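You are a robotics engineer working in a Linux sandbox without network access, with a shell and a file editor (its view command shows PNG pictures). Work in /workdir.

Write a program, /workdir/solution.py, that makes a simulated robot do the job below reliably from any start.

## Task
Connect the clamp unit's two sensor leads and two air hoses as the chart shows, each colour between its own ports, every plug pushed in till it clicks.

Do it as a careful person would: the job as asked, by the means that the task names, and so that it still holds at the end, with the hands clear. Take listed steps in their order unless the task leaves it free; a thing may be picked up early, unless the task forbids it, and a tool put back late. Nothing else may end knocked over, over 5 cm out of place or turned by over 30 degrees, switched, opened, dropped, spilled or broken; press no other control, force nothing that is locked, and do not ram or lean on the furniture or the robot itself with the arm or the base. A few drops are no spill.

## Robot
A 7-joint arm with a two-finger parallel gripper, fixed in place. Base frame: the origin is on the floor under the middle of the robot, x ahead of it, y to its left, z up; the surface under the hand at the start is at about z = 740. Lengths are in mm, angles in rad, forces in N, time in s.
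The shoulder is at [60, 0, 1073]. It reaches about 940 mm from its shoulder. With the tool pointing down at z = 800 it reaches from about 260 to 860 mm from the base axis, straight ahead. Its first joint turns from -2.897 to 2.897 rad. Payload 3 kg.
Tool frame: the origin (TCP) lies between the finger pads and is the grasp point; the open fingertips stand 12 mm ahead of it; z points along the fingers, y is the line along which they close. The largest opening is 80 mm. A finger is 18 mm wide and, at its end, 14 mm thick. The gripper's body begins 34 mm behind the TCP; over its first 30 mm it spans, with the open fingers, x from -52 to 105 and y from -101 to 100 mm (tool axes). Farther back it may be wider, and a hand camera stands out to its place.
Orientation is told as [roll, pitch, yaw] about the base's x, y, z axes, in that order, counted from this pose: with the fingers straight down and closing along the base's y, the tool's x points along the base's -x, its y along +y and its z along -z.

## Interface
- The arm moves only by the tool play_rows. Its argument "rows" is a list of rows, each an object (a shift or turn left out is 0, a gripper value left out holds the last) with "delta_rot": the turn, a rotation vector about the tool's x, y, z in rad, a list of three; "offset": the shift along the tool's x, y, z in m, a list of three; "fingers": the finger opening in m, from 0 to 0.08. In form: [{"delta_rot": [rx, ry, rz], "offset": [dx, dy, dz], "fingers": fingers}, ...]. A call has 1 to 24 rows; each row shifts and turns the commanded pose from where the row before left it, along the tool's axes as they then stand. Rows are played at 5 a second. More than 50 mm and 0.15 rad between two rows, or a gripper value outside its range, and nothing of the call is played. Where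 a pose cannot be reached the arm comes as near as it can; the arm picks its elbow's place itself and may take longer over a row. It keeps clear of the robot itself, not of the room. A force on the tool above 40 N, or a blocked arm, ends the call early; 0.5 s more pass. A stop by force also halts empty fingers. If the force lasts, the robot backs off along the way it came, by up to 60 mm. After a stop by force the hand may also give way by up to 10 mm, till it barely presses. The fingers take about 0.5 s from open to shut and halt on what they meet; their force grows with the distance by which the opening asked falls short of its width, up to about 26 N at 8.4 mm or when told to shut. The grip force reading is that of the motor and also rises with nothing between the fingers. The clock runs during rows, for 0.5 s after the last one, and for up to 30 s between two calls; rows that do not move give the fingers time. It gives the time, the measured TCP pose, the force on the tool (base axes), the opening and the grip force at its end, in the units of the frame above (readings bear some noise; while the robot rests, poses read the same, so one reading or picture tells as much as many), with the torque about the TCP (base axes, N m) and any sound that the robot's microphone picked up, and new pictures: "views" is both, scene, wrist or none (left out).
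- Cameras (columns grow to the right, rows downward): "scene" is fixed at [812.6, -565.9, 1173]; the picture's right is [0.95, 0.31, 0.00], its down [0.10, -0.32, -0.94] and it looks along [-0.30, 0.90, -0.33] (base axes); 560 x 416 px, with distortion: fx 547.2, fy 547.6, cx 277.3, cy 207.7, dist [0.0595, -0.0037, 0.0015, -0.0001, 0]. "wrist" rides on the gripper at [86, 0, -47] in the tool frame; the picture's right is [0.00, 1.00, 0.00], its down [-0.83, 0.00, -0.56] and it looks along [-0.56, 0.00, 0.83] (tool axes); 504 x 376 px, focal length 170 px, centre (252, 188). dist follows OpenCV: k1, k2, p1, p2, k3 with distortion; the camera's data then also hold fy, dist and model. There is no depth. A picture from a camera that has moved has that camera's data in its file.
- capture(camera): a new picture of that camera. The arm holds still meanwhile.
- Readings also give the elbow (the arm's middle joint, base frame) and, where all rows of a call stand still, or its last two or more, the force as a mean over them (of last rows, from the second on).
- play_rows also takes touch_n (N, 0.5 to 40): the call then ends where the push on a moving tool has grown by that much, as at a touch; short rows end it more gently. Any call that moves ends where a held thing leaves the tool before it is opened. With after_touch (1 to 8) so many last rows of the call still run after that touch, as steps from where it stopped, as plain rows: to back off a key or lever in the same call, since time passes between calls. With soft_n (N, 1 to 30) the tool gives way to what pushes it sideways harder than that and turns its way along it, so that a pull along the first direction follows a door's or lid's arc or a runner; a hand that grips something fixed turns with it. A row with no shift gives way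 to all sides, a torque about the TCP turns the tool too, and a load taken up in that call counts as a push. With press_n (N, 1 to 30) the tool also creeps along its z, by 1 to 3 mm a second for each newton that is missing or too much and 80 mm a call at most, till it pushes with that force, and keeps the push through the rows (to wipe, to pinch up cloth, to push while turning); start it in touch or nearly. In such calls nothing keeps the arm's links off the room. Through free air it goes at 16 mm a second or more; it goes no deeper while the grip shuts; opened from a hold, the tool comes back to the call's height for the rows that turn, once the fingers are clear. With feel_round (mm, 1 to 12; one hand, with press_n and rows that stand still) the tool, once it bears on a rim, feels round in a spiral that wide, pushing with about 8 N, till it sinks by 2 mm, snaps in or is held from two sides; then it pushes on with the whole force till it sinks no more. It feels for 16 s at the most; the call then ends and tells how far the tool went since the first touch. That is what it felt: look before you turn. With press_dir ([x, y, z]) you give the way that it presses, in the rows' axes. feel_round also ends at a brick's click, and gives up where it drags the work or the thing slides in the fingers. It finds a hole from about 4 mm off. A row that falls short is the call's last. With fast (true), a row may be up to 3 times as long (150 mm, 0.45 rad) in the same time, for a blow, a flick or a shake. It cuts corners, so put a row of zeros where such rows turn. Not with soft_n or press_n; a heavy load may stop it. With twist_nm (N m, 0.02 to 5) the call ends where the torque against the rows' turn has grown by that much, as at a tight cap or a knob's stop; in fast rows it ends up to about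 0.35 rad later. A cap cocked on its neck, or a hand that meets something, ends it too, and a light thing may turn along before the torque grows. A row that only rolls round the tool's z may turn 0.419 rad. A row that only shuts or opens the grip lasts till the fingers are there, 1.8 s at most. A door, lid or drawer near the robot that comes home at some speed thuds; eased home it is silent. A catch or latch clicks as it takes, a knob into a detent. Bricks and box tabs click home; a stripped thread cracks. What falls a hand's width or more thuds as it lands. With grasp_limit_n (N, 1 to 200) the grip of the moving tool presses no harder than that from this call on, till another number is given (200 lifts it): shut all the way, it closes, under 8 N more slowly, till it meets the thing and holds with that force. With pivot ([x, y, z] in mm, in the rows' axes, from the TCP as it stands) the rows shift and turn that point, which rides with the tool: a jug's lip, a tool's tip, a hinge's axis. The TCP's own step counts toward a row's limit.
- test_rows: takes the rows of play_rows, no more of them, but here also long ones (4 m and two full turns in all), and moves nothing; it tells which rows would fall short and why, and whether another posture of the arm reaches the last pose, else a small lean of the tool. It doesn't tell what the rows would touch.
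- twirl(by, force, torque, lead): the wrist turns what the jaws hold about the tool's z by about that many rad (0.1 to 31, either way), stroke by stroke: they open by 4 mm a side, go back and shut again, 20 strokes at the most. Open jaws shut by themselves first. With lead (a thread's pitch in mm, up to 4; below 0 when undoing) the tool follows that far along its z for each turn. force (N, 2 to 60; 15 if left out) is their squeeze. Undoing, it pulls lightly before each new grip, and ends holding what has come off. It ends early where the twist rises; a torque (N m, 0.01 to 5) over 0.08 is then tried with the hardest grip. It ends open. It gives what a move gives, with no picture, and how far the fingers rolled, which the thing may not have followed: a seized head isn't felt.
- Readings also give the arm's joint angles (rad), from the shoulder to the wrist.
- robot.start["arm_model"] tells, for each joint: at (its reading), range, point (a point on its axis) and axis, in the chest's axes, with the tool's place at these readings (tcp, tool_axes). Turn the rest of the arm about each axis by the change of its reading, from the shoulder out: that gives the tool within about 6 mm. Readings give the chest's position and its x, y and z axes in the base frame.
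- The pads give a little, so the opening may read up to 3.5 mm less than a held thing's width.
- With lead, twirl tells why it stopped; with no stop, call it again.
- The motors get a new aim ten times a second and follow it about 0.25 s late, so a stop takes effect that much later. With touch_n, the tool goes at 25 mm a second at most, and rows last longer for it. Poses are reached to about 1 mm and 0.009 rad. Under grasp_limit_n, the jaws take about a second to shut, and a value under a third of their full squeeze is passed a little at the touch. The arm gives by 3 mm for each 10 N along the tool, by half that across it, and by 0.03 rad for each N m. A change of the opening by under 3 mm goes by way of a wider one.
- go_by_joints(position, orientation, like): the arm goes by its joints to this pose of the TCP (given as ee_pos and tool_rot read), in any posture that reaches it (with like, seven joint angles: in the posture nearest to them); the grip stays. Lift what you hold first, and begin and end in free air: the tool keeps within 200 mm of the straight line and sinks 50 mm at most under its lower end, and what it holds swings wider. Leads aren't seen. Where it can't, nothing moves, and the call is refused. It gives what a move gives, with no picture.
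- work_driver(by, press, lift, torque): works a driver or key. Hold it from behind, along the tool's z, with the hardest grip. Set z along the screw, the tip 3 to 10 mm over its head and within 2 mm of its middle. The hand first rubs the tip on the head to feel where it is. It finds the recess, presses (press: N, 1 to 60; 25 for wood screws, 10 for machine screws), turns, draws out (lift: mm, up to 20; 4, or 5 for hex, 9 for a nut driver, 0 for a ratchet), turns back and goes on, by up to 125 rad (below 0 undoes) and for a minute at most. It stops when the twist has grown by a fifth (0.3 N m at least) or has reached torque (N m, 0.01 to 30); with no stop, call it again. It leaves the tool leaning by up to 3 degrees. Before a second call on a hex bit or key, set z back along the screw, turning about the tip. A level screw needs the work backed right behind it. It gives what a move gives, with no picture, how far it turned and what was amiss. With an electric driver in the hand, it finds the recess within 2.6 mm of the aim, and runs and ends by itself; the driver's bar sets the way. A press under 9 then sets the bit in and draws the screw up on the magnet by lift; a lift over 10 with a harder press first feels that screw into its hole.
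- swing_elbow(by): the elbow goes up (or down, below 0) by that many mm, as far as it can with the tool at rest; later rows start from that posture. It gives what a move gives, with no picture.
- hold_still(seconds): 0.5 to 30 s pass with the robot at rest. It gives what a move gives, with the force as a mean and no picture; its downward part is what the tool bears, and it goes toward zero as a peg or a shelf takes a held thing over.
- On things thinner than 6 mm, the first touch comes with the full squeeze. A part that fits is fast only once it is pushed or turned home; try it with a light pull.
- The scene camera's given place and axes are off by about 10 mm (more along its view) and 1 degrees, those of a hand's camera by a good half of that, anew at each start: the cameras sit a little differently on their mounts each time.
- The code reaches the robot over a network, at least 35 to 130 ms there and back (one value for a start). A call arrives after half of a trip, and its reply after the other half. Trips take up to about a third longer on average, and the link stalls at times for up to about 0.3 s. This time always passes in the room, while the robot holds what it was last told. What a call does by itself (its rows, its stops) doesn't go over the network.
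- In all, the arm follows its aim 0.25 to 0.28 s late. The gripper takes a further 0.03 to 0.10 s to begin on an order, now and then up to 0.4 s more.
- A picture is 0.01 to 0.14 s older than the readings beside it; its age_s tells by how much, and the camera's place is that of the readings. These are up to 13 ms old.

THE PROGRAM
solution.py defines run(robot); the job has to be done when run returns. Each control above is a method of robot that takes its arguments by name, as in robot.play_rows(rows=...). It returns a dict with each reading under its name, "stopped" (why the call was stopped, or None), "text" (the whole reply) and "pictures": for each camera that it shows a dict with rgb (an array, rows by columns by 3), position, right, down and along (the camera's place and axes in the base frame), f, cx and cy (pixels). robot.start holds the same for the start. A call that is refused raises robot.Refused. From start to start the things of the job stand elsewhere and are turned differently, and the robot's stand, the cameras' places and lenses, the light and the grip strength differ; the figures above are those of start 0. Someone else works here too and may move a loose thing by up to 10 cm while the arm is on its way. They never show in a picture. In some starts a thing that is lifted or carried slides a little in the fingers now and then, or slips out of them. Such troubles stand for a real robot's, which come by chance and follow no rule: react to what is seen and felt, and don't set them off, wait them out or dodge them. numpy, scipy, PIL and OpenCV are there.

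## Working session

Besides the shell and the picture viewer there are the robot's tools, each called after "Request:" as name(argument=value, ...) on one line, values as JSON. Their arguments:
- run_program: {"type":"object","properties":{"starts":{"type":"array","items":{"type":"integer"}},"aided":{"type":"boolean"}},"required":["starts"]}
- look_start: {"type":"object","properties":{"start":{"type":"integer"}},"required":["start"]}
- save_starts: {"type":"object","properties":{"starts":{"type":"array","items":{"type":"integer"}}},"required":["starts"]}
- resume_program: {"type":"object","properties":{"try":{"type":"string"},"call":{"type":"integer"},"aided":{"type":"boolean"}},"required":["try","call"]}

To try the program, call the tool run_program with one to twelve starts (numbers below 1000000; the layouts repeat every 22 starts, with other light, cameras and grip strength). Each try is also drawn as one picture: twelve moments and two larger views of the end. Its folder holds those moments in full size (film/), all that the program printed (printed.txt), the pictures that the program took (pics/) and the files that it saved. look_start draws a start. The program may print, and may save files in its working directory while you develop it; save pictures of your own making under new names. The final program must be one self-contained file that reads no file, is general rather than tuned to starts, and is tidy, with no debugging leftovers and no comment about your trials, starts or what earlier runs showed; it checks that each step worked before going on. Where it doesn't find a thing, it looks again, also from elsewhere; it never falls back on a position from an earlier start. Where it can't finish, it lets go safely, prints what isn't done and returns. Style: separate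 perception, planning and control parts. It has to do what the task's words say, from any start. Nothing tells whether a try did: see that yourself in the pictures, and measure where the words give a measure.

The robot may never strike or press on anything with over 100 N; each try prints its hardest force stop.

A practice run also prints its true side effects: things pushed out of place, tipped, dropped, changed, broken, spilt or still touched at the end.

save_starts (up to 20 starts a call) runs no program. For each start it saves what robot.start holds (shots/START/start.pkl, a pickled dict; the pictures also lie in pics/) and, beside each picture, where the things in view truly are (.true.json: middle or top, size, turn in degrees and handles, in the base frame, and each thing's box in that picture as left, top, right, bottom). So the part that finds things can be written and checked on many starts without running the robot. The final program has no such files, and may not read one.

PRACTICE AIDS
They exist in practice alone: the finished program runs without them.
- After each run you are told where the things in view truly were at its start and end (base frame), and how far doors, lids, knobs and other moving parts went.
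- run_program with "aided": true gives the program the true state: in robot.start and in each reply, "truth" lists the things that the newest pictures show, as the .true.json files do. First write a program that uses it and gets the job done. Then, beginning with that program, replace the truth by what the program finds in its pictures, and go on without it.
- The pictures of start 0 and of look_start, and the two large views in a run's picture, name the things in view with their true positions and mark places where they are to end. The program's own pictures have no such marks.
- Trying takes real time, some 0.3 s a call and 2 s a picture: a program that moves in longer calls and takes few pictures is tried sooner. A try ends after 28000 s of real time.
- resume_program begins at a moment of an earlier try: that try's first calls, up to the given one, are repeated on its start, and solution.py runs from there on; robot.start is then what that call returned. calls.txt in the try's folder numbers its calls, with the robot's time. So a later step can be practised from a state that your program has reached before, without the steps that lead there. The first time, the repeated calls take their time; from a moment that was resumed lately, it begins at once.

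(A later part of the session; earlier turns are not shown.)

```bash
cd /workdir; cat src/60_plan.py
```

```text
# ======================================================================================
# Planning
# ======================================================================================

WRIST_BEHIND, WRIST_ASIDE = 207.0, 88.0     # from the TCP: along the tool, and towards the shoulder
WRIST_REACH, NEAREST = 703.0, 300.0         # from the shoulder; the TCP from the shoulder's axis
WRIST_MIDDLE, WRIST_RANGE = 0.785, 2.7      # of the tool's yaw less its bearing from the shoulder
PITCHES = (0.0, -0.12, -0.24)               # the tool leans back to reach farther
OPENING = 24.0                              # of the fingers, to go round a plug or a cable
GRIP_BEHIND = 4.0                           # the TCP behind a held plug's middle
HOVER = 30.0                                # over a grip, for a close look
DRAG_LIFT = 17.0                            # of the fingers while they draw a cable
MARGIN = 6.0                                # between the hand and the equipment


def box_points(low, high, step):
    """Points on a box's faces."""
    points = lattice(*[np.linspace(a, b, int(np.ceil((b - a) / step)) + 1) for a, b in zip(low, high)])
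    return points[(np.isclose(points, low) | np.isclose(points, high)).any(1)]


HAND_POINTS = np.concatenate([box_points(low, high, 12.0 if high[2] > -60 else 30.0)
                              for low, high in hand_boxes(OPENING)])
PLUG_POINTS = box_points((BOOT_END, -7, -7), (NUT_FRONT + 13, 7, 7), 7.0)


def wrist_turn(tool):
    """How far the wrist's last joint is from the middle of its range."""
    return wrap(tool_yaw(tool) - yaw_of(tool.origin - SHOULDER) - WRIST_MIDDLE)


def reachable(tool, spare=0.0):
    along = tool.axes[:, 2]
    wrist = tool.origin - WRIST_BEHIND * along - SHOULDER
    aside = wrist - (wrist @ along) * along
    wrist = wrist - WRIST_ASIDE * aside / np.linalg.norm(aside)
    return (np.linalg.norm(wrist) < WRIST_REACH - spare and abs(wrist_turn(tool)) < WRIST_RANGE
            and np.linalg.norm((tool.origin - SHOULDER)[:2]) > NEAREST)


def glide(start, goal, step=25.0):
    """Poses on the straight way to the goal, turning the way round that the wrist allows."""
    shift, tip = goal.origin - start.origin, tool_pitch(goal) - tool_pitch(start)
    turn = (wrist_turn(goal) - wrist_turn(start)
            + wrap(yaw_of(goal.origin - SHOULDER) - yaw_of(start.origin - SHOULDER)))
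    count = int(np.ceil(max(np.linalg.norm(shift) / step, np.hypot(turn, tip) / 0.13, 1)))
    return [tool_pose(start.origin + share * shift, tool_yaw(start) + share * turn, tool_pitch(start) + share * tip)
            for share in np.arange(1, count) / count] + [goal]


@dataclass
class Site:
    """The equipment on the bench, the wiring that is asked for, and the colour in each port so far."""
    unit: Pose
    chart: Pose
    wiring: dict
    connected: dict = field(default_factory=dict)

    @property
    def bench(self):
        return self.unit.origin[2] - PORT_HEIGHT

    def free_ports(self, colour):
        return [port for port in self.wiring[colour] if port not in self.connected]

    def anchors(self, colour):
        """Where a lead is already held by a port."""
        return [self.seated(port).origin for port in self.wiring[colour] if port in self.connected]

    def before(self, place, yaw=0.0, pitch=0.0, roll=0.0):
        return tool_pose(self.unit.to_world(place), facing(self.unit) + yaw, pitch, roll)

    def over_bench(self, place, yaw, pitch, gap):
        """The tool's pose with the fingers' lowest corner so far over the bench."""
        return at_height(tool_pose(place, yaw, pitch),
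                         self.bench + gap + FINGERTIP * np.cos(pitch) + 9 * abs(np.sin(pitch)))

    def seated(self, port, out=0.0):
        """The pose of a plug in a port, or so far out of it."""
        return lying(self.unit.to_world([PORTS[port], -NUT_FRONT - out, 0]), facing(self.unit))

    def solids(self):
        plugs = [Solid.box(self.seated(port), (BOOT_END - 8, -7, -7), (NUT_FRONT, 7, 7)) for port in self.connected]
        return unit_solids(self.unit) + [chart_solid(self.chart)] + plugs

    def clearance(self, tools, held=None):
        """The least distance of the hand, and of a plug in it, from the equipment."""
        points = HAND_POINTS if held is None else np.r_[HAND_POINTS, held.to_world(PLUG_POINTS)]
        points = np.concatenate([tool.to_world(points) for tool in tools])
        return min(solid.distance(points).min() for solid in self.solids())

    def route(self, start, goal, height, held=None):
        """A clear way that rises to at least this height, crosses the bench and ends over the goal."""
        depths = [self.unit.to_local(tool.origin)[1] for tool in (start, goal)]
        for rise in (0, 25, 60, 120):
            first, last = (at_height(tool, max(height + rise, tool.origin[2])) for tool in (start, goal))
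            needed = min(MARGIN, self.clearance([first, last], held)) - 0.5
            for lane in (-50, -90, -130):
                corners = [tool.moved(self.unit.axes[:, 1] * min(lane - depth, 0))
                           for tool, depth in zip((first, last), depths)]
                way = glide(first, corners[0]) + glide(*corners) + glide(corners[1], last)
                if needed > 0 and self.clearance(way, held) >= needed:
                    return [first] + way
        raise Trouble("there is no clear way for the hand")

    def towing_route(self, start, goal, height, held):
        """A way for a plug that tows its lead: wide round the unit's corner, to leave the lead in the open."""
        first, last = at_height(start, height), at_height(goal, height)
        aside = (start.origin - goal.origin) @ self.unit.axes[:, 0]
        wide = last.moved(self.unit.axes @ [0.15 * aside, -100 * ramp(abs(aside), 80, 250), 0])
        plate = unit_solids(self.unit)[0]
        for back in np.arange(0, 240, 30):
            corner = first.moved(-back * self.unit.axes[:, 1])
            gaps = plate.distance(np.linspace(*(at_height(tool, self.bench + 5).origin for tool in (corner, wide))))
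            way = glide(first, corner) + glide(corner, wide) + glide(wide, last)
            if gaps.min() > 30 and reachable(corner) and reachable(wide) and self.clearance(way, held) > MARGIN:
                return [first] + way
        return self.route(start, goal, height, held)

    def lookout_over(self, plugs):
        """A pose from which the hand's camera sees these plugs from near by."""
        x, y, _ = np.mean([self.unit.to_local(plug.origin) for plug in plugs], axis=0)
        poses = (self.before((x, y - back, 105)) for back in np.arange(45, 300, 20))
        return next((pose for pose in poses if reachable(pose) and self.clearance([pose]) > 15), None)


@dataclass
class Grasp:
    """Take a plug and put it into a port."""
    colour: str
    plug: Pose
    port: str
    tool: Pose
    cost: float


@dataclass
class Drag:
    """Pinch a cable and draw it, so that its plug comes to where it can be taken."""
    colour: str
    tool: Pose
    goal: Pose
    cost: float


@dataclass
class Clutter:
    """Points of what lies on the bench."""
    cables: np.ndarray
    plugs: np.ndarray

    @classmethod
    def of(cls, leads, apart_from=None):
        plugs = [plug.to_world(PLUG_POINTS) for lead in leads for plug in lead.plugs if plug is not apart_from]
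        none = [np.zeros((0, 3))]
        return cls(np.concatenate(none + [lead.points for lead in leads]), np.concatenate(none + plugs))

    def under(self, tool):
        """How many points of cables, and of plugs, lie under or between the open fingers."""
        flat = tool_pose(tool.origin, tool_yaw(tool))
        return [int((np.abs(flat.to_local(points)[:, :2]) < (11, OPENING / 2 + 16)).all(1).sum())
                for points in (self.cables, self.plugs)]


def gaps_to(points, line):
    """Each point's distance on the bench from the nearest of the line's points."""
    return np.linalg.norm(points[:, None, :2] - line[:, :2], axis=2).min(1, initial=np.inf)


def best_grip(site, plug, clutter, spare=0.0):
    """The cost and the tool's pose of the best grip on a plug; no pose if there is none.

    The fingers stay above cables that lie under them.
    """
    options = []
    for turn, pitch in lattice((0.0, 0.15, -0.15, 0.3, -0.3), PITCHES):
        pose = (plug.to_world([-GRIP_BEHIND, 0, 0]), yaw_of(plug.axes[:, 0]) + turn, pitch)
        cables, plugs = clutter.under(site.over_bench(*pose, 0))
        cost = 45 * abs(turn) + 60 * abs(pitch) + 5 * np.sqrt(cables) + 50 * np.sqrt(plugs)
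        options.append((cost, site.over_bench(*pose, 4.8 if cables > 2 else 2.0 + 4 * pitch)))
    for cost, tool in sorted(options, key=lambda option: option[0]):
        if reachable(tool, spare) and site.clearance([tool]) > MARGIN + spare - 1:
            return cost, tool
    return np.inf, None


def best_pinch(site, cable, indices, clutter, avoid):
    """The cost, the tool's pose and the index of the best pinch on a stretch of cable, or None."""
    options = []
    for i in indices[indices < len(cable) - 3]:
        yaw = yaw_of(cable[i - 2] - cable[i + 2])
        bend = abs(wrap(yaw_of(cable[i - 3] - cable[i]) - yaw_of(cable[i] - cable[i + 3])))
        others = replace(clutter, cables=clutter.cables[gaps_to(clutter.cables, cable[max(i - 6, 0):i + 7]) > 6])
        cables, plugs = others.under(tool_pose(cable[i], yaw))
        cost = (0.6 * i + 10 * bend + 12 * np.sqrt(cables) + 50 * np.sqrt(plugs)
                + 20 * (gaps_to(np.reshape(avoid, (-1, 3)), cable[i:i + 1]) < 20).sum())
        options += [(cost + 15 * min(abs(turn), 0.6) + 60 * abs(pitch), site.over_bench(cable[i], yaw + turn, pitch, 0.5), i)
                    for turn, pitch in lattice((0.0, 0.2, -0.2, np.pi), PITCHES)]
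    options.sort(key=lambda option: option[0])
    return next((option for option in options
                 if reachable(option[1], 2) and site.clearance([option[1]]) > MARGIN + 3), None)


def trail(plug, pinch, shift, leash=0.0):
    """A plug's last pose and its track, as the cable that it trails on is drawn along a line."""
    track = [plug.origin[:2]]
    leash = max(leash, np.linalg.norm(pinch[:2] - track[0]))
    for share in np.linspace(0.1, 1, 10):
        hand = (pinch + share * shift)[:2]
        away = track[-1] - hand
        track.append(hand + away * min(1.0, leash / max(np.hypot(*away), 1.0)))
    track = np.c_[track, np.full(len(track), plug.origin[2])]
    moved = np.linalg.norm(track[-1] - track[0]) > 5
    return lying(track[-1], yaw_of(away)) if moved else plug, track


def drag_options(site, leads, colour, index, port, pinch):
    """The drags from one pinch: a first price, the tool's goal, and what would become of the plug."""
    cost, tool, i = pinch
    lead = leads[colour]
    plug, slack = lead.plugs[index], CABLE_LENGTH - 5.0 * i
    others = Clutter.of([other for other in leads.values() if other is not lead])
    for distance, turn in lattice((40, 65, 90, 120, 160, 200, 250, 310), np.linspace(-1.8, 1.8, 13)):
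        shift = -distance * heading(facing(site.unit) + turn)
        hand = tool.origin + shift
        drawn, track = trail(plug, tool.origin, shift)
        x, y, _ = site.unit.to_local(drawn.origin)
        if (drawn is plug or y < -160 or site.unit.to_local(hand)[1] < -250
                or any(np.linalg.norm(hand - anchor) > slack - 30 for anchor in site.anchors(colour))):
            continue
        mates = [trail(mate, tool.origin, shift, slack - 130)[0] for mate in lead.plugs if mate is not plug]
        bunching = sum(max(38 - np.linalg.norm(mate.origin - drawn.origin), 0) for mate in mates)
        swept = (gaps_to(others.cables, np.r_[track, np.linspace(tool.origin, hand, 11)]) < 14).sum()
        askew = abs(wrap(yaw_of(drawn.axes[:, 0]) - facing(site.unit)))
        price = (cost + 0.05 * distance + 0.02 * abs(x - PORTS[port]) + 0.15 * max(y + 50, 0) + 8 * askew
                 + 5 * bunching + 1.5 * np.sqrt(swept))
        swing = wrap(yaw_of(drawn.origin - hand) - yaw_of(plug.origin - tool.origin))
        around = replace(others, plugs=np.concatenate([others.plugs] + [mate.to_world(PLUG_POINTS) for mate in mates]))
        yield price, tool, tool_pose(hand, tool_yaw(tool) + swing, tool_pitch(tool)), drawn, track, around


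def plan_drag(site, leads, colour, index, port, avoid):
    """The best drag for one plug; None if there is none."""
    cable, clutter = leads[colour].cables[index], Clutter.of(leads.values())
    pinches = [best_pinch(site, cable, np.arange(*stretch), clutter, avoid)
               for stretch in ((3, 10), (10, 20), (20, 34), (34, 46))]
    options = [option for pinch in pinches if pinch
               for option in drag_options(site, leads, colour, index, port, pinch)]
    best = None
    for price, tool, goal, drawn, track, around in sorted(options, key=lambda option: option[0]):
        if best is not None and 30 + price > best.cost:
            break
        gaps = np.min([solid.distance(track) for solid in site.solids()], axis=0)
        rubbing = max(min(gaps[0], 12) - gaps.min(), 0)
        if reachable(goal) and rubbing < 20:
            cost = 30 + price + 4 * rubbing + min(best_grip(site, drawn, around, 18)[0], 60)
            if (best is None or cost < best.cost) and site.clearance(glide(tool, goal)) > MARGIN - 2:
                best = Drag(colour, tool, goal, cost)
    return best


def straight_stretches(points):
    """Short lines of seven points where a cable runs nearly straight."""
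    for point in points[np.unique(np.round(points[:, :2] / 12), axis=0, return_index=True)[1]]:
        near = points[gaps_to(points, point[None]) < 14]
        if len(near) >= 9:
            _, spread, axes = np.linalg.svd(near - near.mean(0), full_matrices=False)
            if spread[1] < 0.3 * spread[0]:
                yield near.mean(0) + np.outer(np.arange(-15, 16, 5), axes[0])


def plan_tug(site, leads, colour, avoid):
    """A drag that draws any stretch of a lead into the open, for when its plugs can't be got at."""
    clutter, anchors = Clutter.of(leads.values()), site.anchors(colour)
    pinches = [best_pinch(site, stretch, np.array([3]), clutter, avoid)
               for stretch in straight_stretches(leads[colour].points)]
    tugs = []
    for cost, tool, _ in filter(None, pinches):
        leash = min([np.linalg.norm(tool.origin - anchor) for anchor in anchors], default=300)
        for distance, turn in lattice((50, 90, 140), np.linspace(-1.6, 1.6, 9)):
            goal = tool.moved(-distance * heading(facing(site.unit) + turn))
            if (leash > 80 and site.unit.to_local(goal.origin)[1] > -240
                    and all(np.linalg.norm(goal.origin - anchor) < leash + 30 for anchor in anchors)):
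                gain = distance * (0.1 + 0.4 * np.cos(turn)) + 0.1 * min(leash, 300)
                tugs.append(Drag(colour, tool, goal, 250 + cost - gain))
    return next((tug for tug in sorted(tugs, key=lambda tug: tug.cost)
                 if reachable(tug.goal) and site.clearance(glide(tug.tool, tug.goal)) > MARGIN - 2), None)


def assign_ports(site, plugs, ports):
    """Pairs plugs (by index) with ports so that the lead won't cross itself; the leading plug is first."""
    across = [site.unit.to_local(plug.origin)[0] for plug in plugs]
    order, ports = np.argsort(across), sorted(ports, key=PORTS.get)
    if plugs and np.mean(across) < np.mean([PORTS[port] for port in ports]):
        order, ports = order[::-1], ports[::-1]
    return list(zip(order, ports))


def plan_step(site, leads, colour, failures, avoid):
    """The cheapest next step with one lead; None if there is none. Failed grasps speak for a drag."""
    steps = []
    for rank, (index, port) in enumerate(assign_ports(site, leads[colour].plugs, site.free_ports(colour))):
        plug = leads[colour].plugs[index]
        cost, tool = best_grip(site, plug, Clutter.of(leads.values(), plug), 3)
        options = [Grasp(colour, plug, port, tool, cost + 25 * failures ** 2)] if tool is not None else []
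        if not options or options[0].cost > 35:
            options.append(plan_drag(site, leads, colour, index, port, avoid))
        steps += [replace(step, cost=step.cost + 80 * rank) for step in options if step is not None]
        if any(step.cost < 80 for step in steps):
            break
    if all(step.cost > 200 for step in steps):
        steps += filter(None, [plan_tug(site, leads, colour, avoid)])
    return min(steps, key=lambda step: step.cost, default=None)


def next_colours(site, setbacks):
    """The leads to choose from: one that is begun, else those of the first kind that is still loose."""
    def urgency(colour):
        return setbacks[colour] // 5, len(site.free_ports(colour)), is_air_port(site.wiring[colour][0])

    waiting = [colour for colour in site.wiring if site.free_ports(colour)]
    return [colour for colour in waiting if urgency(colour) == min(map(urgency, waiting))]


def choose_step(site, leads, steps):
    """Of the steps for several leads: the lead on top first, then the one nearer to the unit."""
    def cost(step):
        away = abs(site.unit.to_local(step.tool.origin)[0] - UNIT_MIDDLE)
        missing = len(site.free_ports(step.colour)) - len(leads[step.colour].plugs)
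        return 0.15 * step.cost + 10 * min(leads[step.colour].covered, 6) + 0.2 * away + 40 * missing

    return min(steps, key=cost)
```

```bash
cd /workdir; cat src/30_unit.py src/40_chart.py
```

```text
# -------------------------------------------------------------------------- the clamp unit

UNIT_PAINT = (                          # places that are teal, dark, blue and light
    [(x, y, 19) for x in (0, 34) for y in (4, 22, 34)],
    [(x, y, 28) for x in (70, 93, 123, 153, 178) for y in (6, 28)] + [(227, 30, 44)],
    [(200, 6, 28), (227, 6, 28), (252, 6, 28), (200, 25, 28), (252, 25, 28), (227, 0, 0)],
    [(x, -35, -52) for x in (20, 90, 160, 230, 300)] + [(315, 20, 20)])
RING_RADII = {False: (5.4, 9.0), True: (4.6, 8.4)}      # white and brass
RING_REACH = 10.5


def paint_maps(view):
    """How teal, dark, blue and light each pixel is, from 0 to 1."""
    smooth = cv2.GaussianBlur(view.rgb, (0, 0), 0.8)
    red, green, blue = cv2.split(smooth)
    value = smooth.max(2) + 8
    level = value / np.percentile(value, 80)
    teal = (ramp((green - red) / value, 0.25, 0.45) * ramp((blue - red) / value, 0.08, 0.22)
            * ramp((green - blue) / value, 0.0, 0.08))
    bluish = ramp((blue - red) / value, 0.1, 0.25) * ramp((blue - green) / value, 0.02, 0.12)
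    plain = (1 - teal) * (1 - bluish)
    return teal, ramp(level, 0.5, 0.35) * plain, bluish, ramp(level, 0.5, 0.7) * plain


def place_points(places, height, points):
    """Points of a standing thing at each of many places (x, y, yaw): places by points by 3."""
    x, y, z = np.asarray(points, float).T
    cos, sin = np.cos(places[:, 2:]), np.sin(places[:, 2:])
    return np.stack([places[:, :1] + x * sin + y * cos, places[:, 1:2] - x * cos + y * sin,
                     np.broadcast_to(height + z, (len(places), len(x)))], -1)


def paint_score(painted, paint, places, height):
    """How well the views' colours agree with a painted thing at each place; 1 is full."""
    total = np.zeros(len(places))
    for view, maps in painted:
        shares = []
        for points, image in zip(paint, maps):
            pixels = view.project(place_points(places, height, points))
            inside = view.shows(pixels)
            column, row = np.moveaxis(np.where(inside[..., None], pixels + 0.5, 0).astype(int), -1, 0)
            shares.append((image[row, column] * inside).mean(1))
        teal, dark, blue, light = shares
        total += (teal * dark + dark * blue + teal * blue) / 3 * (0.5 + 0.5 * light)
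    return total / len(painted)


def best_place(painted, paint, height, around, spans):
    """Searches ever finer grids (reach, step, turn, turn's step) for a painted thing."""
    score = 0.0
    for reach, step, turn, turn_step in spans:
        shifts = np.arange(-reach, reach + step / 2, step)
        places = around + lattice(shifts, shifts, np.arange(-turn, turn + turn_step / 2, turn_step))
        scores = paint_score(painted, paint, places, height)
        score = scores.max()
        around = places[scores > 0.98 * score - 1e-9].mean(0) if step < 5 else places[scores.argmax()]
    return score, around


def find_unit(views):
    """The unit's rough pose by its colours, and how well it fits; the teal sensors lead to it."""
    height = BENCH_HEIGHT + PORT_HEIGHT
    painted = [(view, paint_maps(view)) for view in views]
    best = (0.0, None)
    for view, maps in painted:
        _, _, stats, middles = cv2.connectedComponentsWithStats((maps[0] > 0.5).astype(np.uint8))
        for area, middle in zip(stats[1:, cv2.CC_STAT_AREA], middles[1:]):
            seed = view.on_plane(middle, UP * (height + 13))
            if area < 8 or view.rays(middle)[2] > -0.1 or np.linalg.norm(seed[:2]) > 1200:
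                continue
            score, place = best_place(painted, UNIT_PAINT, height, np.r_[seed[:2], yaw_of(seed)],
                                      [(50, 10, 1.6, 0.07), (10, 2, 0.07, 0.0175)])
            if score > best[0]:
                best = (score, standing([place[0], place[1], height], place[2]))
    return best


def ring_response(view, frame, across, upward, step, brass):
    """How much each place of a frame's x-z plane looks like the middle of a port's ring."""
    reach = np.ceil(RING_REACH / step) * step
    grid = plane_grid(frame, (across[0] - reach, across[1] + reach),
                      (upward[0] - reach, upward[1] + reach), step)
    patch = view.sample(view.rgb, grid, cv2.INTER_CUBIC)
    signal = patch[..., 0] - patch[..., 2] if brass else patch[..., 0].copy()
    steps = np.arange(-reach, reach + step / 2, step)
    radius = np.hypot(*np.meshgrid(steps, steps))
    inner, outer = RING_RADII[brass]
    ring = cv2.GaussianBlur(((radius > inner) & (radius < outer)).astype(np.float32), (0, 0), 0.5 / step)
    response = cv2.matchTemplate(signal, ring, cv2.TM_CCOEFF_NORMED,
                                 mask=(radius < RING_REACH).astype(np.float32))
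    return np.where(np.abs(response) <= 1.0, response, 0.0).astype(np.float32)


def lock_on_ports(view, unit):
    """Moves a rough pose of the unit so that its row of ports falls on the rings in the view.

    The height is left free, as it takes up the error of a camera not yet calibrated.
    """
    across, upward = (-60.0, 405.0), (-36.0, 36.0)
    shifts = np.arange(-30.0, 31.0, 2.5)
    places = np.r_[unit.origin[:2], facing(unit)] + lattice(shifts, shifts, np.arange(-0.1, 0.101, 0.0125))
    heights = unit.origin[2] + np.arange(-15.0, 16.0, 3.0)
    total = np.zeros((len(heights), len(places)))
    for brass in (False, True):
        response = ring_response(view, unit, across, upward, 1.0, brass)
        response = cv2.GaussianBlur(cv2.dilate(response, np.ones((3, 3))), (0, 0), 0.7)
        ports = [(x, 0, 0) for name, x in PORTS.items() if is_air_port(name) == brass]
        for level, height in enumerate(heights):
            pixels = view.project(place_points(places, height, ports))
            local = unit.to_local(view.on_plane(pixels, unit.origin, unit.axes[:, 1]))
            total[level] += ndimage.map_coordinates(
                response, [local[..., 2] - upward[0], local[..., 0] - across[0]], order=1).sum(1)
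    level, best = np.unravel_index(total.argmax(), total.shape)
    return total.max() / len(PORTS), standing([*places[best, :2], heights[level]], places[best, 2])


def find_rings(view, unit, reach, least=0.85):
    """The pixel of each port whose ring shows whole within some mm of where it is expected."""
    step = 0.3
    reach = round(reach / step) * step
    found = {}
    for name, x in PORTS.items():
        if not view.shows(view.project(unit.to_world([x, 0, 0])), 14):
            continue
        response = ring_response(view, unit, (x - reach, x + reach), (-reach, reach), step, is_air_port(name))
        row, column = np.unravel_index(response.argmax(), response.shape)
        inside = 0 < row < response.shape[0] - 1 and 0 < column < response.shape[1] - 1
        if inside and response[row, column] > least:
            across = column + peak_offset(*response[row, column - 1:column + 2])
            upward = row + peak_offset(*response[row - 1:row + 2, column])
            found[name] = view.project(unit.to_world([x - reach + across * step, 0, upward * step - reach]))
    return found


def calibrate(views, unit, given_mount):
    """Fits the hand camera's true mount and the unit's pose to the rings seen from many poses.

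    Returns the mount, the unit, the misfit in pixels and how many views took part.
    """
    def unpack(x):
        return given_mount.nudged(x[:6]), standing(unit.origin + x[6:9], facing(unit) + x[9])

    def misfits(x, sightings):
        mount, pose = unpack(x)
        return np.concatenate([(view.mounted(mount).project(pose.to_world(ports)) - pixels).ravel()
                               for view, ports, pixels in sightings])

    spread = np.array([6, 6, 6, 0.012, 0.012, 0.012, 30, 30, 10, 0.1])
    x = np.zeros(10)
    for reach, least in ((11.0, 0.8), (6.0, 0.8), (2.5, 0.85)):
        mount, pose = unpack(x)
        sightings = []
        for view in views:
            rings = find_rings(view.mounted(mount), pose, reach, least)
            if rings:
                sightings.append((view, [(PORTS[name], 0, 0) for name in rings], np.array(list(rings.values()))))
        if not sightings:
            return given_mount, unit, np.inf, 0
        x = least_squares(lambda y: np.r_[misfits(y, sightings), 0.3 * y / spread], x,
                          x_scale=spread, loss="soft_l1", f_scale=0.4).x
    return (*unpack(x), float(np.sqrt(np.mean(misfits(x, sightings) ** 2))), len(sightings))


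# ------------------------------------------------------------------------- the wiring chart

def on_board(points):
    """From (across, up the board) to the chart's axes."""
    across, up = np.moveaxis(np.asarray(points, float), -1, 0)
    return np.stack([across, up * np.sin(CHART_LEAN), up * np.cos(CHART_LEAN)], -1)


CHART_PAINT = tuple(on_board(lattice(across, up)) for across, up in (
    ((-172, -156, -140, -124), (199, 212, 226)),
    ((-103, -77, -48, -19, 8), (173, 187, 226)),
    ((24, 51, 78), (173, 187, 226)),
    ((-183, -148, -113, 16, 87, 135), (178, 200, 220))))
CHART_DOTS = {name: 0.955 * x - 165.0 for name, x in PORTS.items()}
CHART_LINES = np.arange(146.0, 162.0, 3.0)      # under the drawn blocks, where the lines run


def colour_maps(rgb, white):
    """For each lead's colour, how strongly each pixel has it; 1 is as at a plug's outline."""
    hue, saturation, value = cv2.split(cv2.cvtColor((rgb / white).astype(np.float32), cv2.COLOR_RGB2HSV))
    saturation = saturation * ramp(value, 0.08, 0.22)
    return {colour: (ramp(np.abs((hue - own + 180) % 360 - 180), 30, 18) * saturation / edge).astype(np.float32)
            for colour, (own, edge) in LEAD_COLOURS.items()}


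def find_chart(views, unit):
    """The chart's pose, sought behind the unit, and how well it fits."""
    bench = unit.origin[2] - PORT_HEIGHT
    painted = [(view, paint_maps(view)) for view in views]
    around = np.r_[unit.to_world([UNIT_MIDDLE, 170, 0])[:2], facing(unit)]
    score, place = best_place(painted, CHART_PAINT, bench, around,
                              [(260, 10, 0.6, 0.075), (14, 2, 0.08, 0.02), (3, 1, 0.02, 0.005)])
    return score, standing([place[0], place[1], bench], place[2])


def read_chart(view, chart):
    """Each colour's two ports, by the lines under the drawn ports; None if they make no sense."""
    paper = view.sample(view.rgb, chart.to_world(on_board(lattice(np.arange(-190, 190, 4), CHART_LINES)))[None])
    maps = colour_maps(view.rgb, np.maximum(np.percentile(paper[0], 70, axis=0), 1.0))
    wiring = {colour: [] for colour in LEAD_COLOURS}
    for name, dot in CHART_DOTS.items():
        strip = on_board(lattice(CHART_LINES, dot + np.arange(-8.0, 9.0))[:, ::-1])
        strip = chart.to_world(strip).reshape(len(CHART_LINES), -1, 3)
        shares = {colour: np.median(view.sample(image, strip).max(1)) for colour, image in maps.items()}
        colour = max(shares, key=shares.get)
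        if shares[colour] > 0.7:
            wiring[colour].append(name)
    if all(len(ports) == 2 and is_air_port(ports[0]) == is_air_port(ports[1]) for ports in wiring.values()):
        return wiring
    return None
```

```bash
cd /workdir; cat src/50_leads.py
```

```text
# ------------------------------------------------------------------------- leads and plugs

def prism(start, end, section, end_section=None):
    end_section = section if end_section is None else end_section
    return np.r_[np.c_[np.full(len(section), start), section], np.c_[np.full(len(end_section), end), end_section]]


CIRCLE = np.array([[np.cos(a), np.sin(a)] for a in np.linspace(0, 2 * np.pi, 10, endpoint=False)])
SLEEVE = prism(SLEEVE_END, NUT_START, PLUG_SECTION)
NUT = prism(NUT_START, NUT_FRONT, PLUG_SECTION)
BOOT = prism(BOOT_END, SLEEVE_END, 3.0 * CIRCLE, 4.2 * CIRCLE)
TAIL = prism(BOOT_END - 14, BOOT_END, CABLE_RADIUS * CIRCLE)
WHOLE_PLUG = np.r_[SLEEVE, NUT, BOOT]


def depth_inside(view, corners, pixels):
    """How many pixels inside the outline of a convex body each pixel lies."""
    flat = view.project(corners)
    hull = flat[cv2.convexHull(flat.astype(np.float32), returnPoints=False)[:, 0]]
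    sides = np.roll(hull, -1, 0) - hull
    inward = sides[:, ::-1] * [-1, 1] / np.maximum(np.linalg.norm(sides, axis=1, keepdims=True), 1e-9)
    return (pixels @ inward.T - (inward * hull).sum(1)).min(1)


def coloured_share(view, plug, pixels):
    """How much of each pixel a plug at this pose would fill with its colour."""
    def cover(part):
        return ramp(depth_inside(view, plug.to_world(part), pixels), -0.9, 0.9)

    share = np.maximum(np.maximum(cover(SLEEVE), cover(BOOT)), cover(TAIL))
    if plug.to_local(view.camera.origin)[0] > NUT_START:
        share = share * (1 - cover(NUT))
    return share


def pixels_around(view, corners, margin):
    """The pixels within so many mm of a convex body's outline."""
    margin = 1 + margin * view.focal[0] / max(view.camera.to_local(corners.mean(0))[2], 20.0)
    flat = view.project(corners)
    size = np.array(view.rgb.shape[1::-1])
    low, high = np.clip([flat.min(0) - margin, flat.max(0) + margin + 1], 0, size).astype(int)
    pixels = lattice(np.arange(low[0], high[0]), np.arange(low[1], high[1]))
    return pixels[depth_inside(view, corners, pixels) > -margin]


def values_at(image, pixels):
    return image[pixels[:, 1].astype(int), pixels[:, 0].astype(int)]


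def overlap(seen, model):
    return float(np.minimum(seen, model).sum() / max(np.maximum(seen, model).sum(), 1.0))


def solve(misfits, start):
    """The least cost of the misfits near a start, and the numbers, of the order of 1, that give it."""
    def shifted(x):
        return misfits(start + x)

    def slopes(x):
        here = shifted(x)
        return np.stack([(shifted(x + 0.01 * step) - here) / 0.01 for step in np.eye(len(x))], axis=1)

    fit = least_squares(shifted, np.zeros(len(start)), slopes, loss="soft_l1", max_nfev=25, ftol=1e-4)
    return fit.cost, start + fit.x


def fit_outline(view, pixels, seen, guess):
    """Shifts and turns a lying plug so that its outline fits the seen colour; also gives the overlap."""
    def pose(x):
        return guess.nudged([5 * x[0], 5 * x[1], 0, 0, 0, 0.4 * x[2]])

    def misfits(x):
        return np.r_[2 * (coloured_share(view, pose(x), pixels) - seen), x]

    plug = pose(solve(misfits, np.zeros(3))[1])
    return plug, overlap(seen, coloured_share(view, plug, pixels))


@dataclass
class Lead:
    """A lead as it lies: its loose plugs, the cable behind each, and points all over its cable."""
    plugs: list
    cables: list
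    covered: int                        # how much of it lies under other leads
    points: np.ndarray
    distance: float                     # of its farthest plug from the camera

    @property
    def merit(self):
        """How well the lead was seen."""
        traced = sum(min(len(cable), 30) for cable in self.cables)
        return 1000 * len(self.plugs) + 3 * traced - self.distance + 0.1 * len(self.points)


class BenchSight:
    """What a view of the hand's camera shows of the leads that lie on the bench."""

    def __init__(self, view, unit, obstacles):
        self.view, self.unit = view, unit
        self.bench = unit.origin[2] - PORT_HEIGHT
        self.obstacles = obstacles
        self.hand = [Solid.box(view.tool, *box) for box in hand_boxes(view.opening)[:5]]
        height, width = view.rgb.shape[:2]
        probes = lattice(np.arange(4, width, 8), np.arange(4, height, 8))
        front = self.open_bench(probes) & (np.abs(unit.to_local(self.on_bench(probes))[:, 1] + 90) < 120)
        white = np.median(values_at(view.rgb, probes[front] if front.sum() > 30 else probes), axis=0)
        self.strength = colour_maps(view.rgb, np.maximum(white, 1.0))
        self.maps, self.faint_maps = {}, {}
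        for colour, image in self.strength.items():
            rows, columns = np.nonzero(image > 0.25)
            masked = np.zeros_like(image)
            masked[rows, columns] = image[rows, columns] * self.open_bench(np.c_[columns, rows])
            self.maps[colour], self.faint_maps[colour] = ramp(masked, 0.5, 1.5), ramp(masked, 0.25, 1.25)

    def on_bench(self, pixels, height=0.0):
        return self.view.on_plane(pixels, UP * (self.bench + height))

    def open_bench(self, pixels):
        """Which pixels show the bench round the unit, with nothing in the way."""
        rays = self.view.rays(pixels)
        x, y, _ = self.unit.to_local(self.on_bench(pixels)).T
        clear = (rays[:, 2] < -0.1) & (np.abs(x - UNIT_MIDDLE) < 750) & (y > -480) & (y < 230)
        for solid in self.obstacles + self.hand:
            clear &= ~solid.blocks(self.view.camera.origin, rays, 1.5)
        return clear

    def patch(self, colour, corners, margin):
        pixels = pixels_around(self.view, corners, margin)
        pixels = pixels[self.open_bench(pixels)]
        return self.view, pixels, values_at(self.maps[colour], pixels)

    def share(self, colour, points):
        shares = self.view.sample(self.faint_maps[colour], np.reshape(points, (1, -1, 3)))
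        return shares.reshape(np.shape(points)[:-1])

    def plugs(self, colour):
        """The loose plugs of a colour, the surest first."""
        solid = cv2.resize(self.maps[colour], None, fx=2, fy=2) > 0.5
        radius = cv2.distanceTransform(solid.astype(np.uint8), cv2.DIST_L2, 5) / 2
        rows, columns = np.nonzero((radius > 1.4) & (radius >= cv2.dilate(radius, np.ones((5, 5)))))
        seeds = self.on_bench(np.c_[columns, rows] / 2 - 0.25, PLUG_RADIUS)
        sizes = radius[rows, columns] * self.view.camera.to_local(seeds)[:, 2] / self.view.focal[0]
        tried, found = [], []
        for i in np.argsort(-sizes):
            if sizes[i] < 4.3 or len(tried) >= 8:
                break
            if all(np.linalg.norm(seeds[i] - other) > 13 for other in tried):
                tried.append(seeds[i])
                quality, plug = self.plug_at(colour, seeds[i])
                if quality > 0.52:
                    found.append((quality, plug))
        plugs = []
        for _, plug in sorted(found, key=lambda item: -item[0]):
            if all(np.linalg.norm(plug.origin - other.origin) > 13 for other in plugs):
                plugs.append(plug)
        return plugs[:2]

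    def plug_at(self, colour, seed):
        """How well the best plug with its sleeve at the seed and a cable behind it fits, and that plug."""
        view, pixels, seen = self.patch(colour, seed + 26 * np.c_[CIRCLE, np.zeros(len(CIRCLE))], 2)
        if len(pixels) < 30:
            return 0.0, None
        middle = (SLEEVE_END + NUT_START) / 2
        guesses = [lying(seed - middle * heading(yaw), yaw) for yaw in np.linspace(0, 2 * np.pi, 24, endpoint=False)]
        guesses.sort(key=lambda guess: -overlap(seen, coloured_share(view, guess, pixels)))
        distinct = []
        for guess in guesses:
            if all(guess.axes[:, 0] @ other.axes[:, 0] < 0.6 for other in distinct):
                distinct.append(guess)
        best = (0.0, None)
        for guess in distinct[:3]:
            patch = self.patch(colour, guess.to_world(np.r_[WHOLE_PLUG, TAIL * [0.8, 1, 1]]), 4)
            if len(patch[1]) > 20:
                plug, quality = fit_outline(*patch, guess)
                quality += 0.02 * (len(self.cable(colour, plug, 40)[0]) - 8)
                if quality > best[0]:
                    best = (quality, plug)
        return best

    def cable(self, colour, plug, length=CABLE_LENGTH):
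        """Follows a cable from its plug: points 5 mm apart, and how many of them others cover."""
        step, turns = 5.0, np.linspace(-0.5, 0.5, 15)
        point = plug.to_world([BOOT_END, 0, 0])
        yaw = yaw_of(-plug.axes[:, 0])
        points, covered, lost = [], 0, 0
        while len(points) * step < length and lost < 5:
            point[2] = self.bench + max(CABLE_RADIUS, PLUG_RADIUS - 0.6 * len(points))
            bends = yaw + turns[:, None] * [1.0, 1.4, 1.7]
            arcs = point + step * np.cumsum(np.stack([np.cos(bends), np.sin(bends), 0 * bends], -1), axis=1)
            best = np.argmax(self.share(colour, arcs) @ [0.45, 0.35, 0.2] - 0.25 * np.abs(turns))
            offsets = np.arange(-3.0, 3.1, 0.5)
            across = arcs[best, 0] + offsets[:, None] * heading(bends[best, 0] + np.pi / 2)
            shares = self.share(colour, across)
            if shares.max() > 0.15:
                ahead, lost = shares @ across / shares.sum(), 0
            else:
                ahead, lost = arcs[best, 0], lost + 1
            mine = self.share(colour, ahead[None])[0]
            covered += any(self.share(other, ahead[None])[0] > max(mine, 0.3) for other in LEAD_COLOURS)
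            yaw = yaw_of(ahead - point)
            point = ahead
            points.append(point.copy())
        return np.array(points[:len(points) - lost]).reshape(-1, 3), covered

    def cable_points(self, colour, plugs):
        """Points of a colour's cable, apart from its plugs."""
        rows, columns = np.nonzero(self.faint_maps[colour] > 0.4)
        pixels = np.c_[columns, rows].astype(float)
        for plug in plugs:
            pixels = pixels[depth_inside(self.view, plug.to_world(WHOLE_PLUG), pixels) < -2.0]
        points = self.on_bench(pixels, CABLE_RADIUS + 0.5)
        return points[np.unique(np.round(points[:, :2] / 2.5), axis=0, return_index=True)[1]]

    def leads(self, loose):
        """What lies of each lead, given how many loose plugs it has."""
        leads = {}
        for colour, count in loose.items():
            plugs = self.plugs(colour)[:count] if count else []
            traces = [self.cable(colour, plug) for plug in plugs]
            distance = max([np.linalg.norm(plug.origin - self.view.camera.origin) for plug in plugs], default=0)
            leads[colour] = Lead(plugs, [cable for cable, _ in traces], sum(covered for _, covered in traces),
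                                 self.cable_points(colour, plugs), distance)
        return leads

    def cable_under(self, colour, tool):
        """The tool's pose, shifted and turned so that the cable under it runs between its fingers."""
        points = self.cable_points(colour, [])
        along, across, _ = at_height(tool_pose(tool.origin, tool_yaw(tool)), self.bench).to_local(points).T
        lines = lattice(np.arange(-12, 12.1, 0.5), np.arange(-0.8, 0.81, 0.04))
        near = np.abs(along) < 14
        gaps = np.abs(across[near] - lines[:, :1] - along[near] * np.tan(lines[:, 1:])) * np.cos(lines[:, 1:])
        votes = ramp(gaps, 4.5, 0.0).sum(1)
        offset, slant = lines[np.argmax(votes - 0.1 * np.abs(lines[:, 0]))]
        if votes.max() < 7:
            return None
        return tool_pose(tool.origin + offset * tool.axes[:, 1], tool_yaw(tool) - slant, tool_pitch(tool))

    def seat_fit(self, colour, seat):
        """How far out of its port the plug of a colour shows, and the overlap there."""
        pixels = pixels_around(self.view, seat.to_world(WHOLE_PLUG), 2)
        seen = ramp(values_at(self.strength[colour], pixels), 0.5, 1.5)
        fits = [(overlap(seen, coloured_share(self.view, seat.nudged([-out, 0, 0, 0, 0, 0]), pixels)), out)
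                for out in np.arange(-3, 14, 0.5)]
        return max(fits)[::-1]


# The faces of a held plug that the hand's camera sees, from far to near: nut, sleeve, bevel, end, boot.
PLUG_FACES = ([prism(start, end, PLUG_SECTION[k:k + 2])
               for start, end in ((NUT_START - 0.8, NUT_FRONT - 0.7), (SLEEVE_END + 1, NUT_START - 0.8))
               for k in range(3)]
              + [prism(SLEEVE_END + 1, SLEEVE_END + 1, PLUG_SECTION),
                 prism(SLEEVE_END, SLEEVE_END, PLUG_SECTION * 6 / 7), BOOT])


def fit_shading(view, guess, tips):
    """Moves a plug so that each of its faces, and each sector round it, is evenly shaded.

    The fit starts from each of the given tips in turn.
    """
    def pose(x):
        return guess.nudged([3 * x[0], 0.5 * x[1], 2 * x[2], 0, 0.15 * x[3], 0])

    def misfits(x):
        layers, plug = sectors, pose(x)
        for face in PLUG_FACES:
            cover = ramp(depth_inside(view, plug.to_world(face), pixels), -1, 1)[:, None]
            layers = np.c_[layers * (1 - cover), cover]
        layers = np.c_[layers, layers[:, -6:-3] * down[:, None] / 15]     # the fingers shade the sleeve
        shades = np.linalg.solve(layers.T @ layers + 0.01 * np.eye(layers.shape[1]), layers.T @ seen)
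        return np.r_[8 * (layers @ shades - seen).ravel(), x]

    pixels = pixels_around(view, guess.to_world(np.r_[SLEEVE, NUT]), 1.5)
    pixels = pixels[depth_inside(view, guess.to_world(TAIL * [1, 1.6, 1.6]), pixels) < 0]
    seen = values_at(view.rgb, pixels)
    seen = seen / max(np.percentile(seen.max(1), 80), 1.0)
    across, down = (pixels - view.project(guess.to_world([-5, 0, 0]))).T
    sectors = np.eye(10)[np.round(np.arctan2(across, down) * 10 / (2 * np.pi)).astype(int) % 10]
    fits = [solve(misfits, np.array([0, 0, 0, tip / 0.15])) for tip in tips]
    return pose(min(fits, key=lambda fit: fit[0])[1])


def held_plug(sight, colour, guess):
    """The pose of the plug between the fingers, which may have slid or tipped, and the overlap."""
    def overlap_round(plug, margin):
        pixels = pixels_around(sight.view, plug.to_world(WHOLE_PLUG), margin)
        seen = ramp(values_at(sight.strength[colour], pixels), 0.5, 1.5)
        return lambda pose: overlap(seen, coloured_share(sight.view, pose, pixels))

    match = overlap_round(guess, 8)
    slides = lattice(np.arange(-9, 13, 1.5), [0], (-6, -3, 0, 3), [0], np.linspace(-0.42, 0.42, 5), [0])
    merits = [match(guess.nudged(slide)) for slide in slides] - np.abs(slides) @ [0.002, 0, 0.006, 0, 0.05, 0]
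    plug = guess.nudged(slides[np.argmax(merits)])
    for tips in ((-0.14, 0, 0.14), (0,)):
        plug = fit_shading(sight.view, plug, tips)
    return plug, overlap_round(plug, 1)(plug)
```

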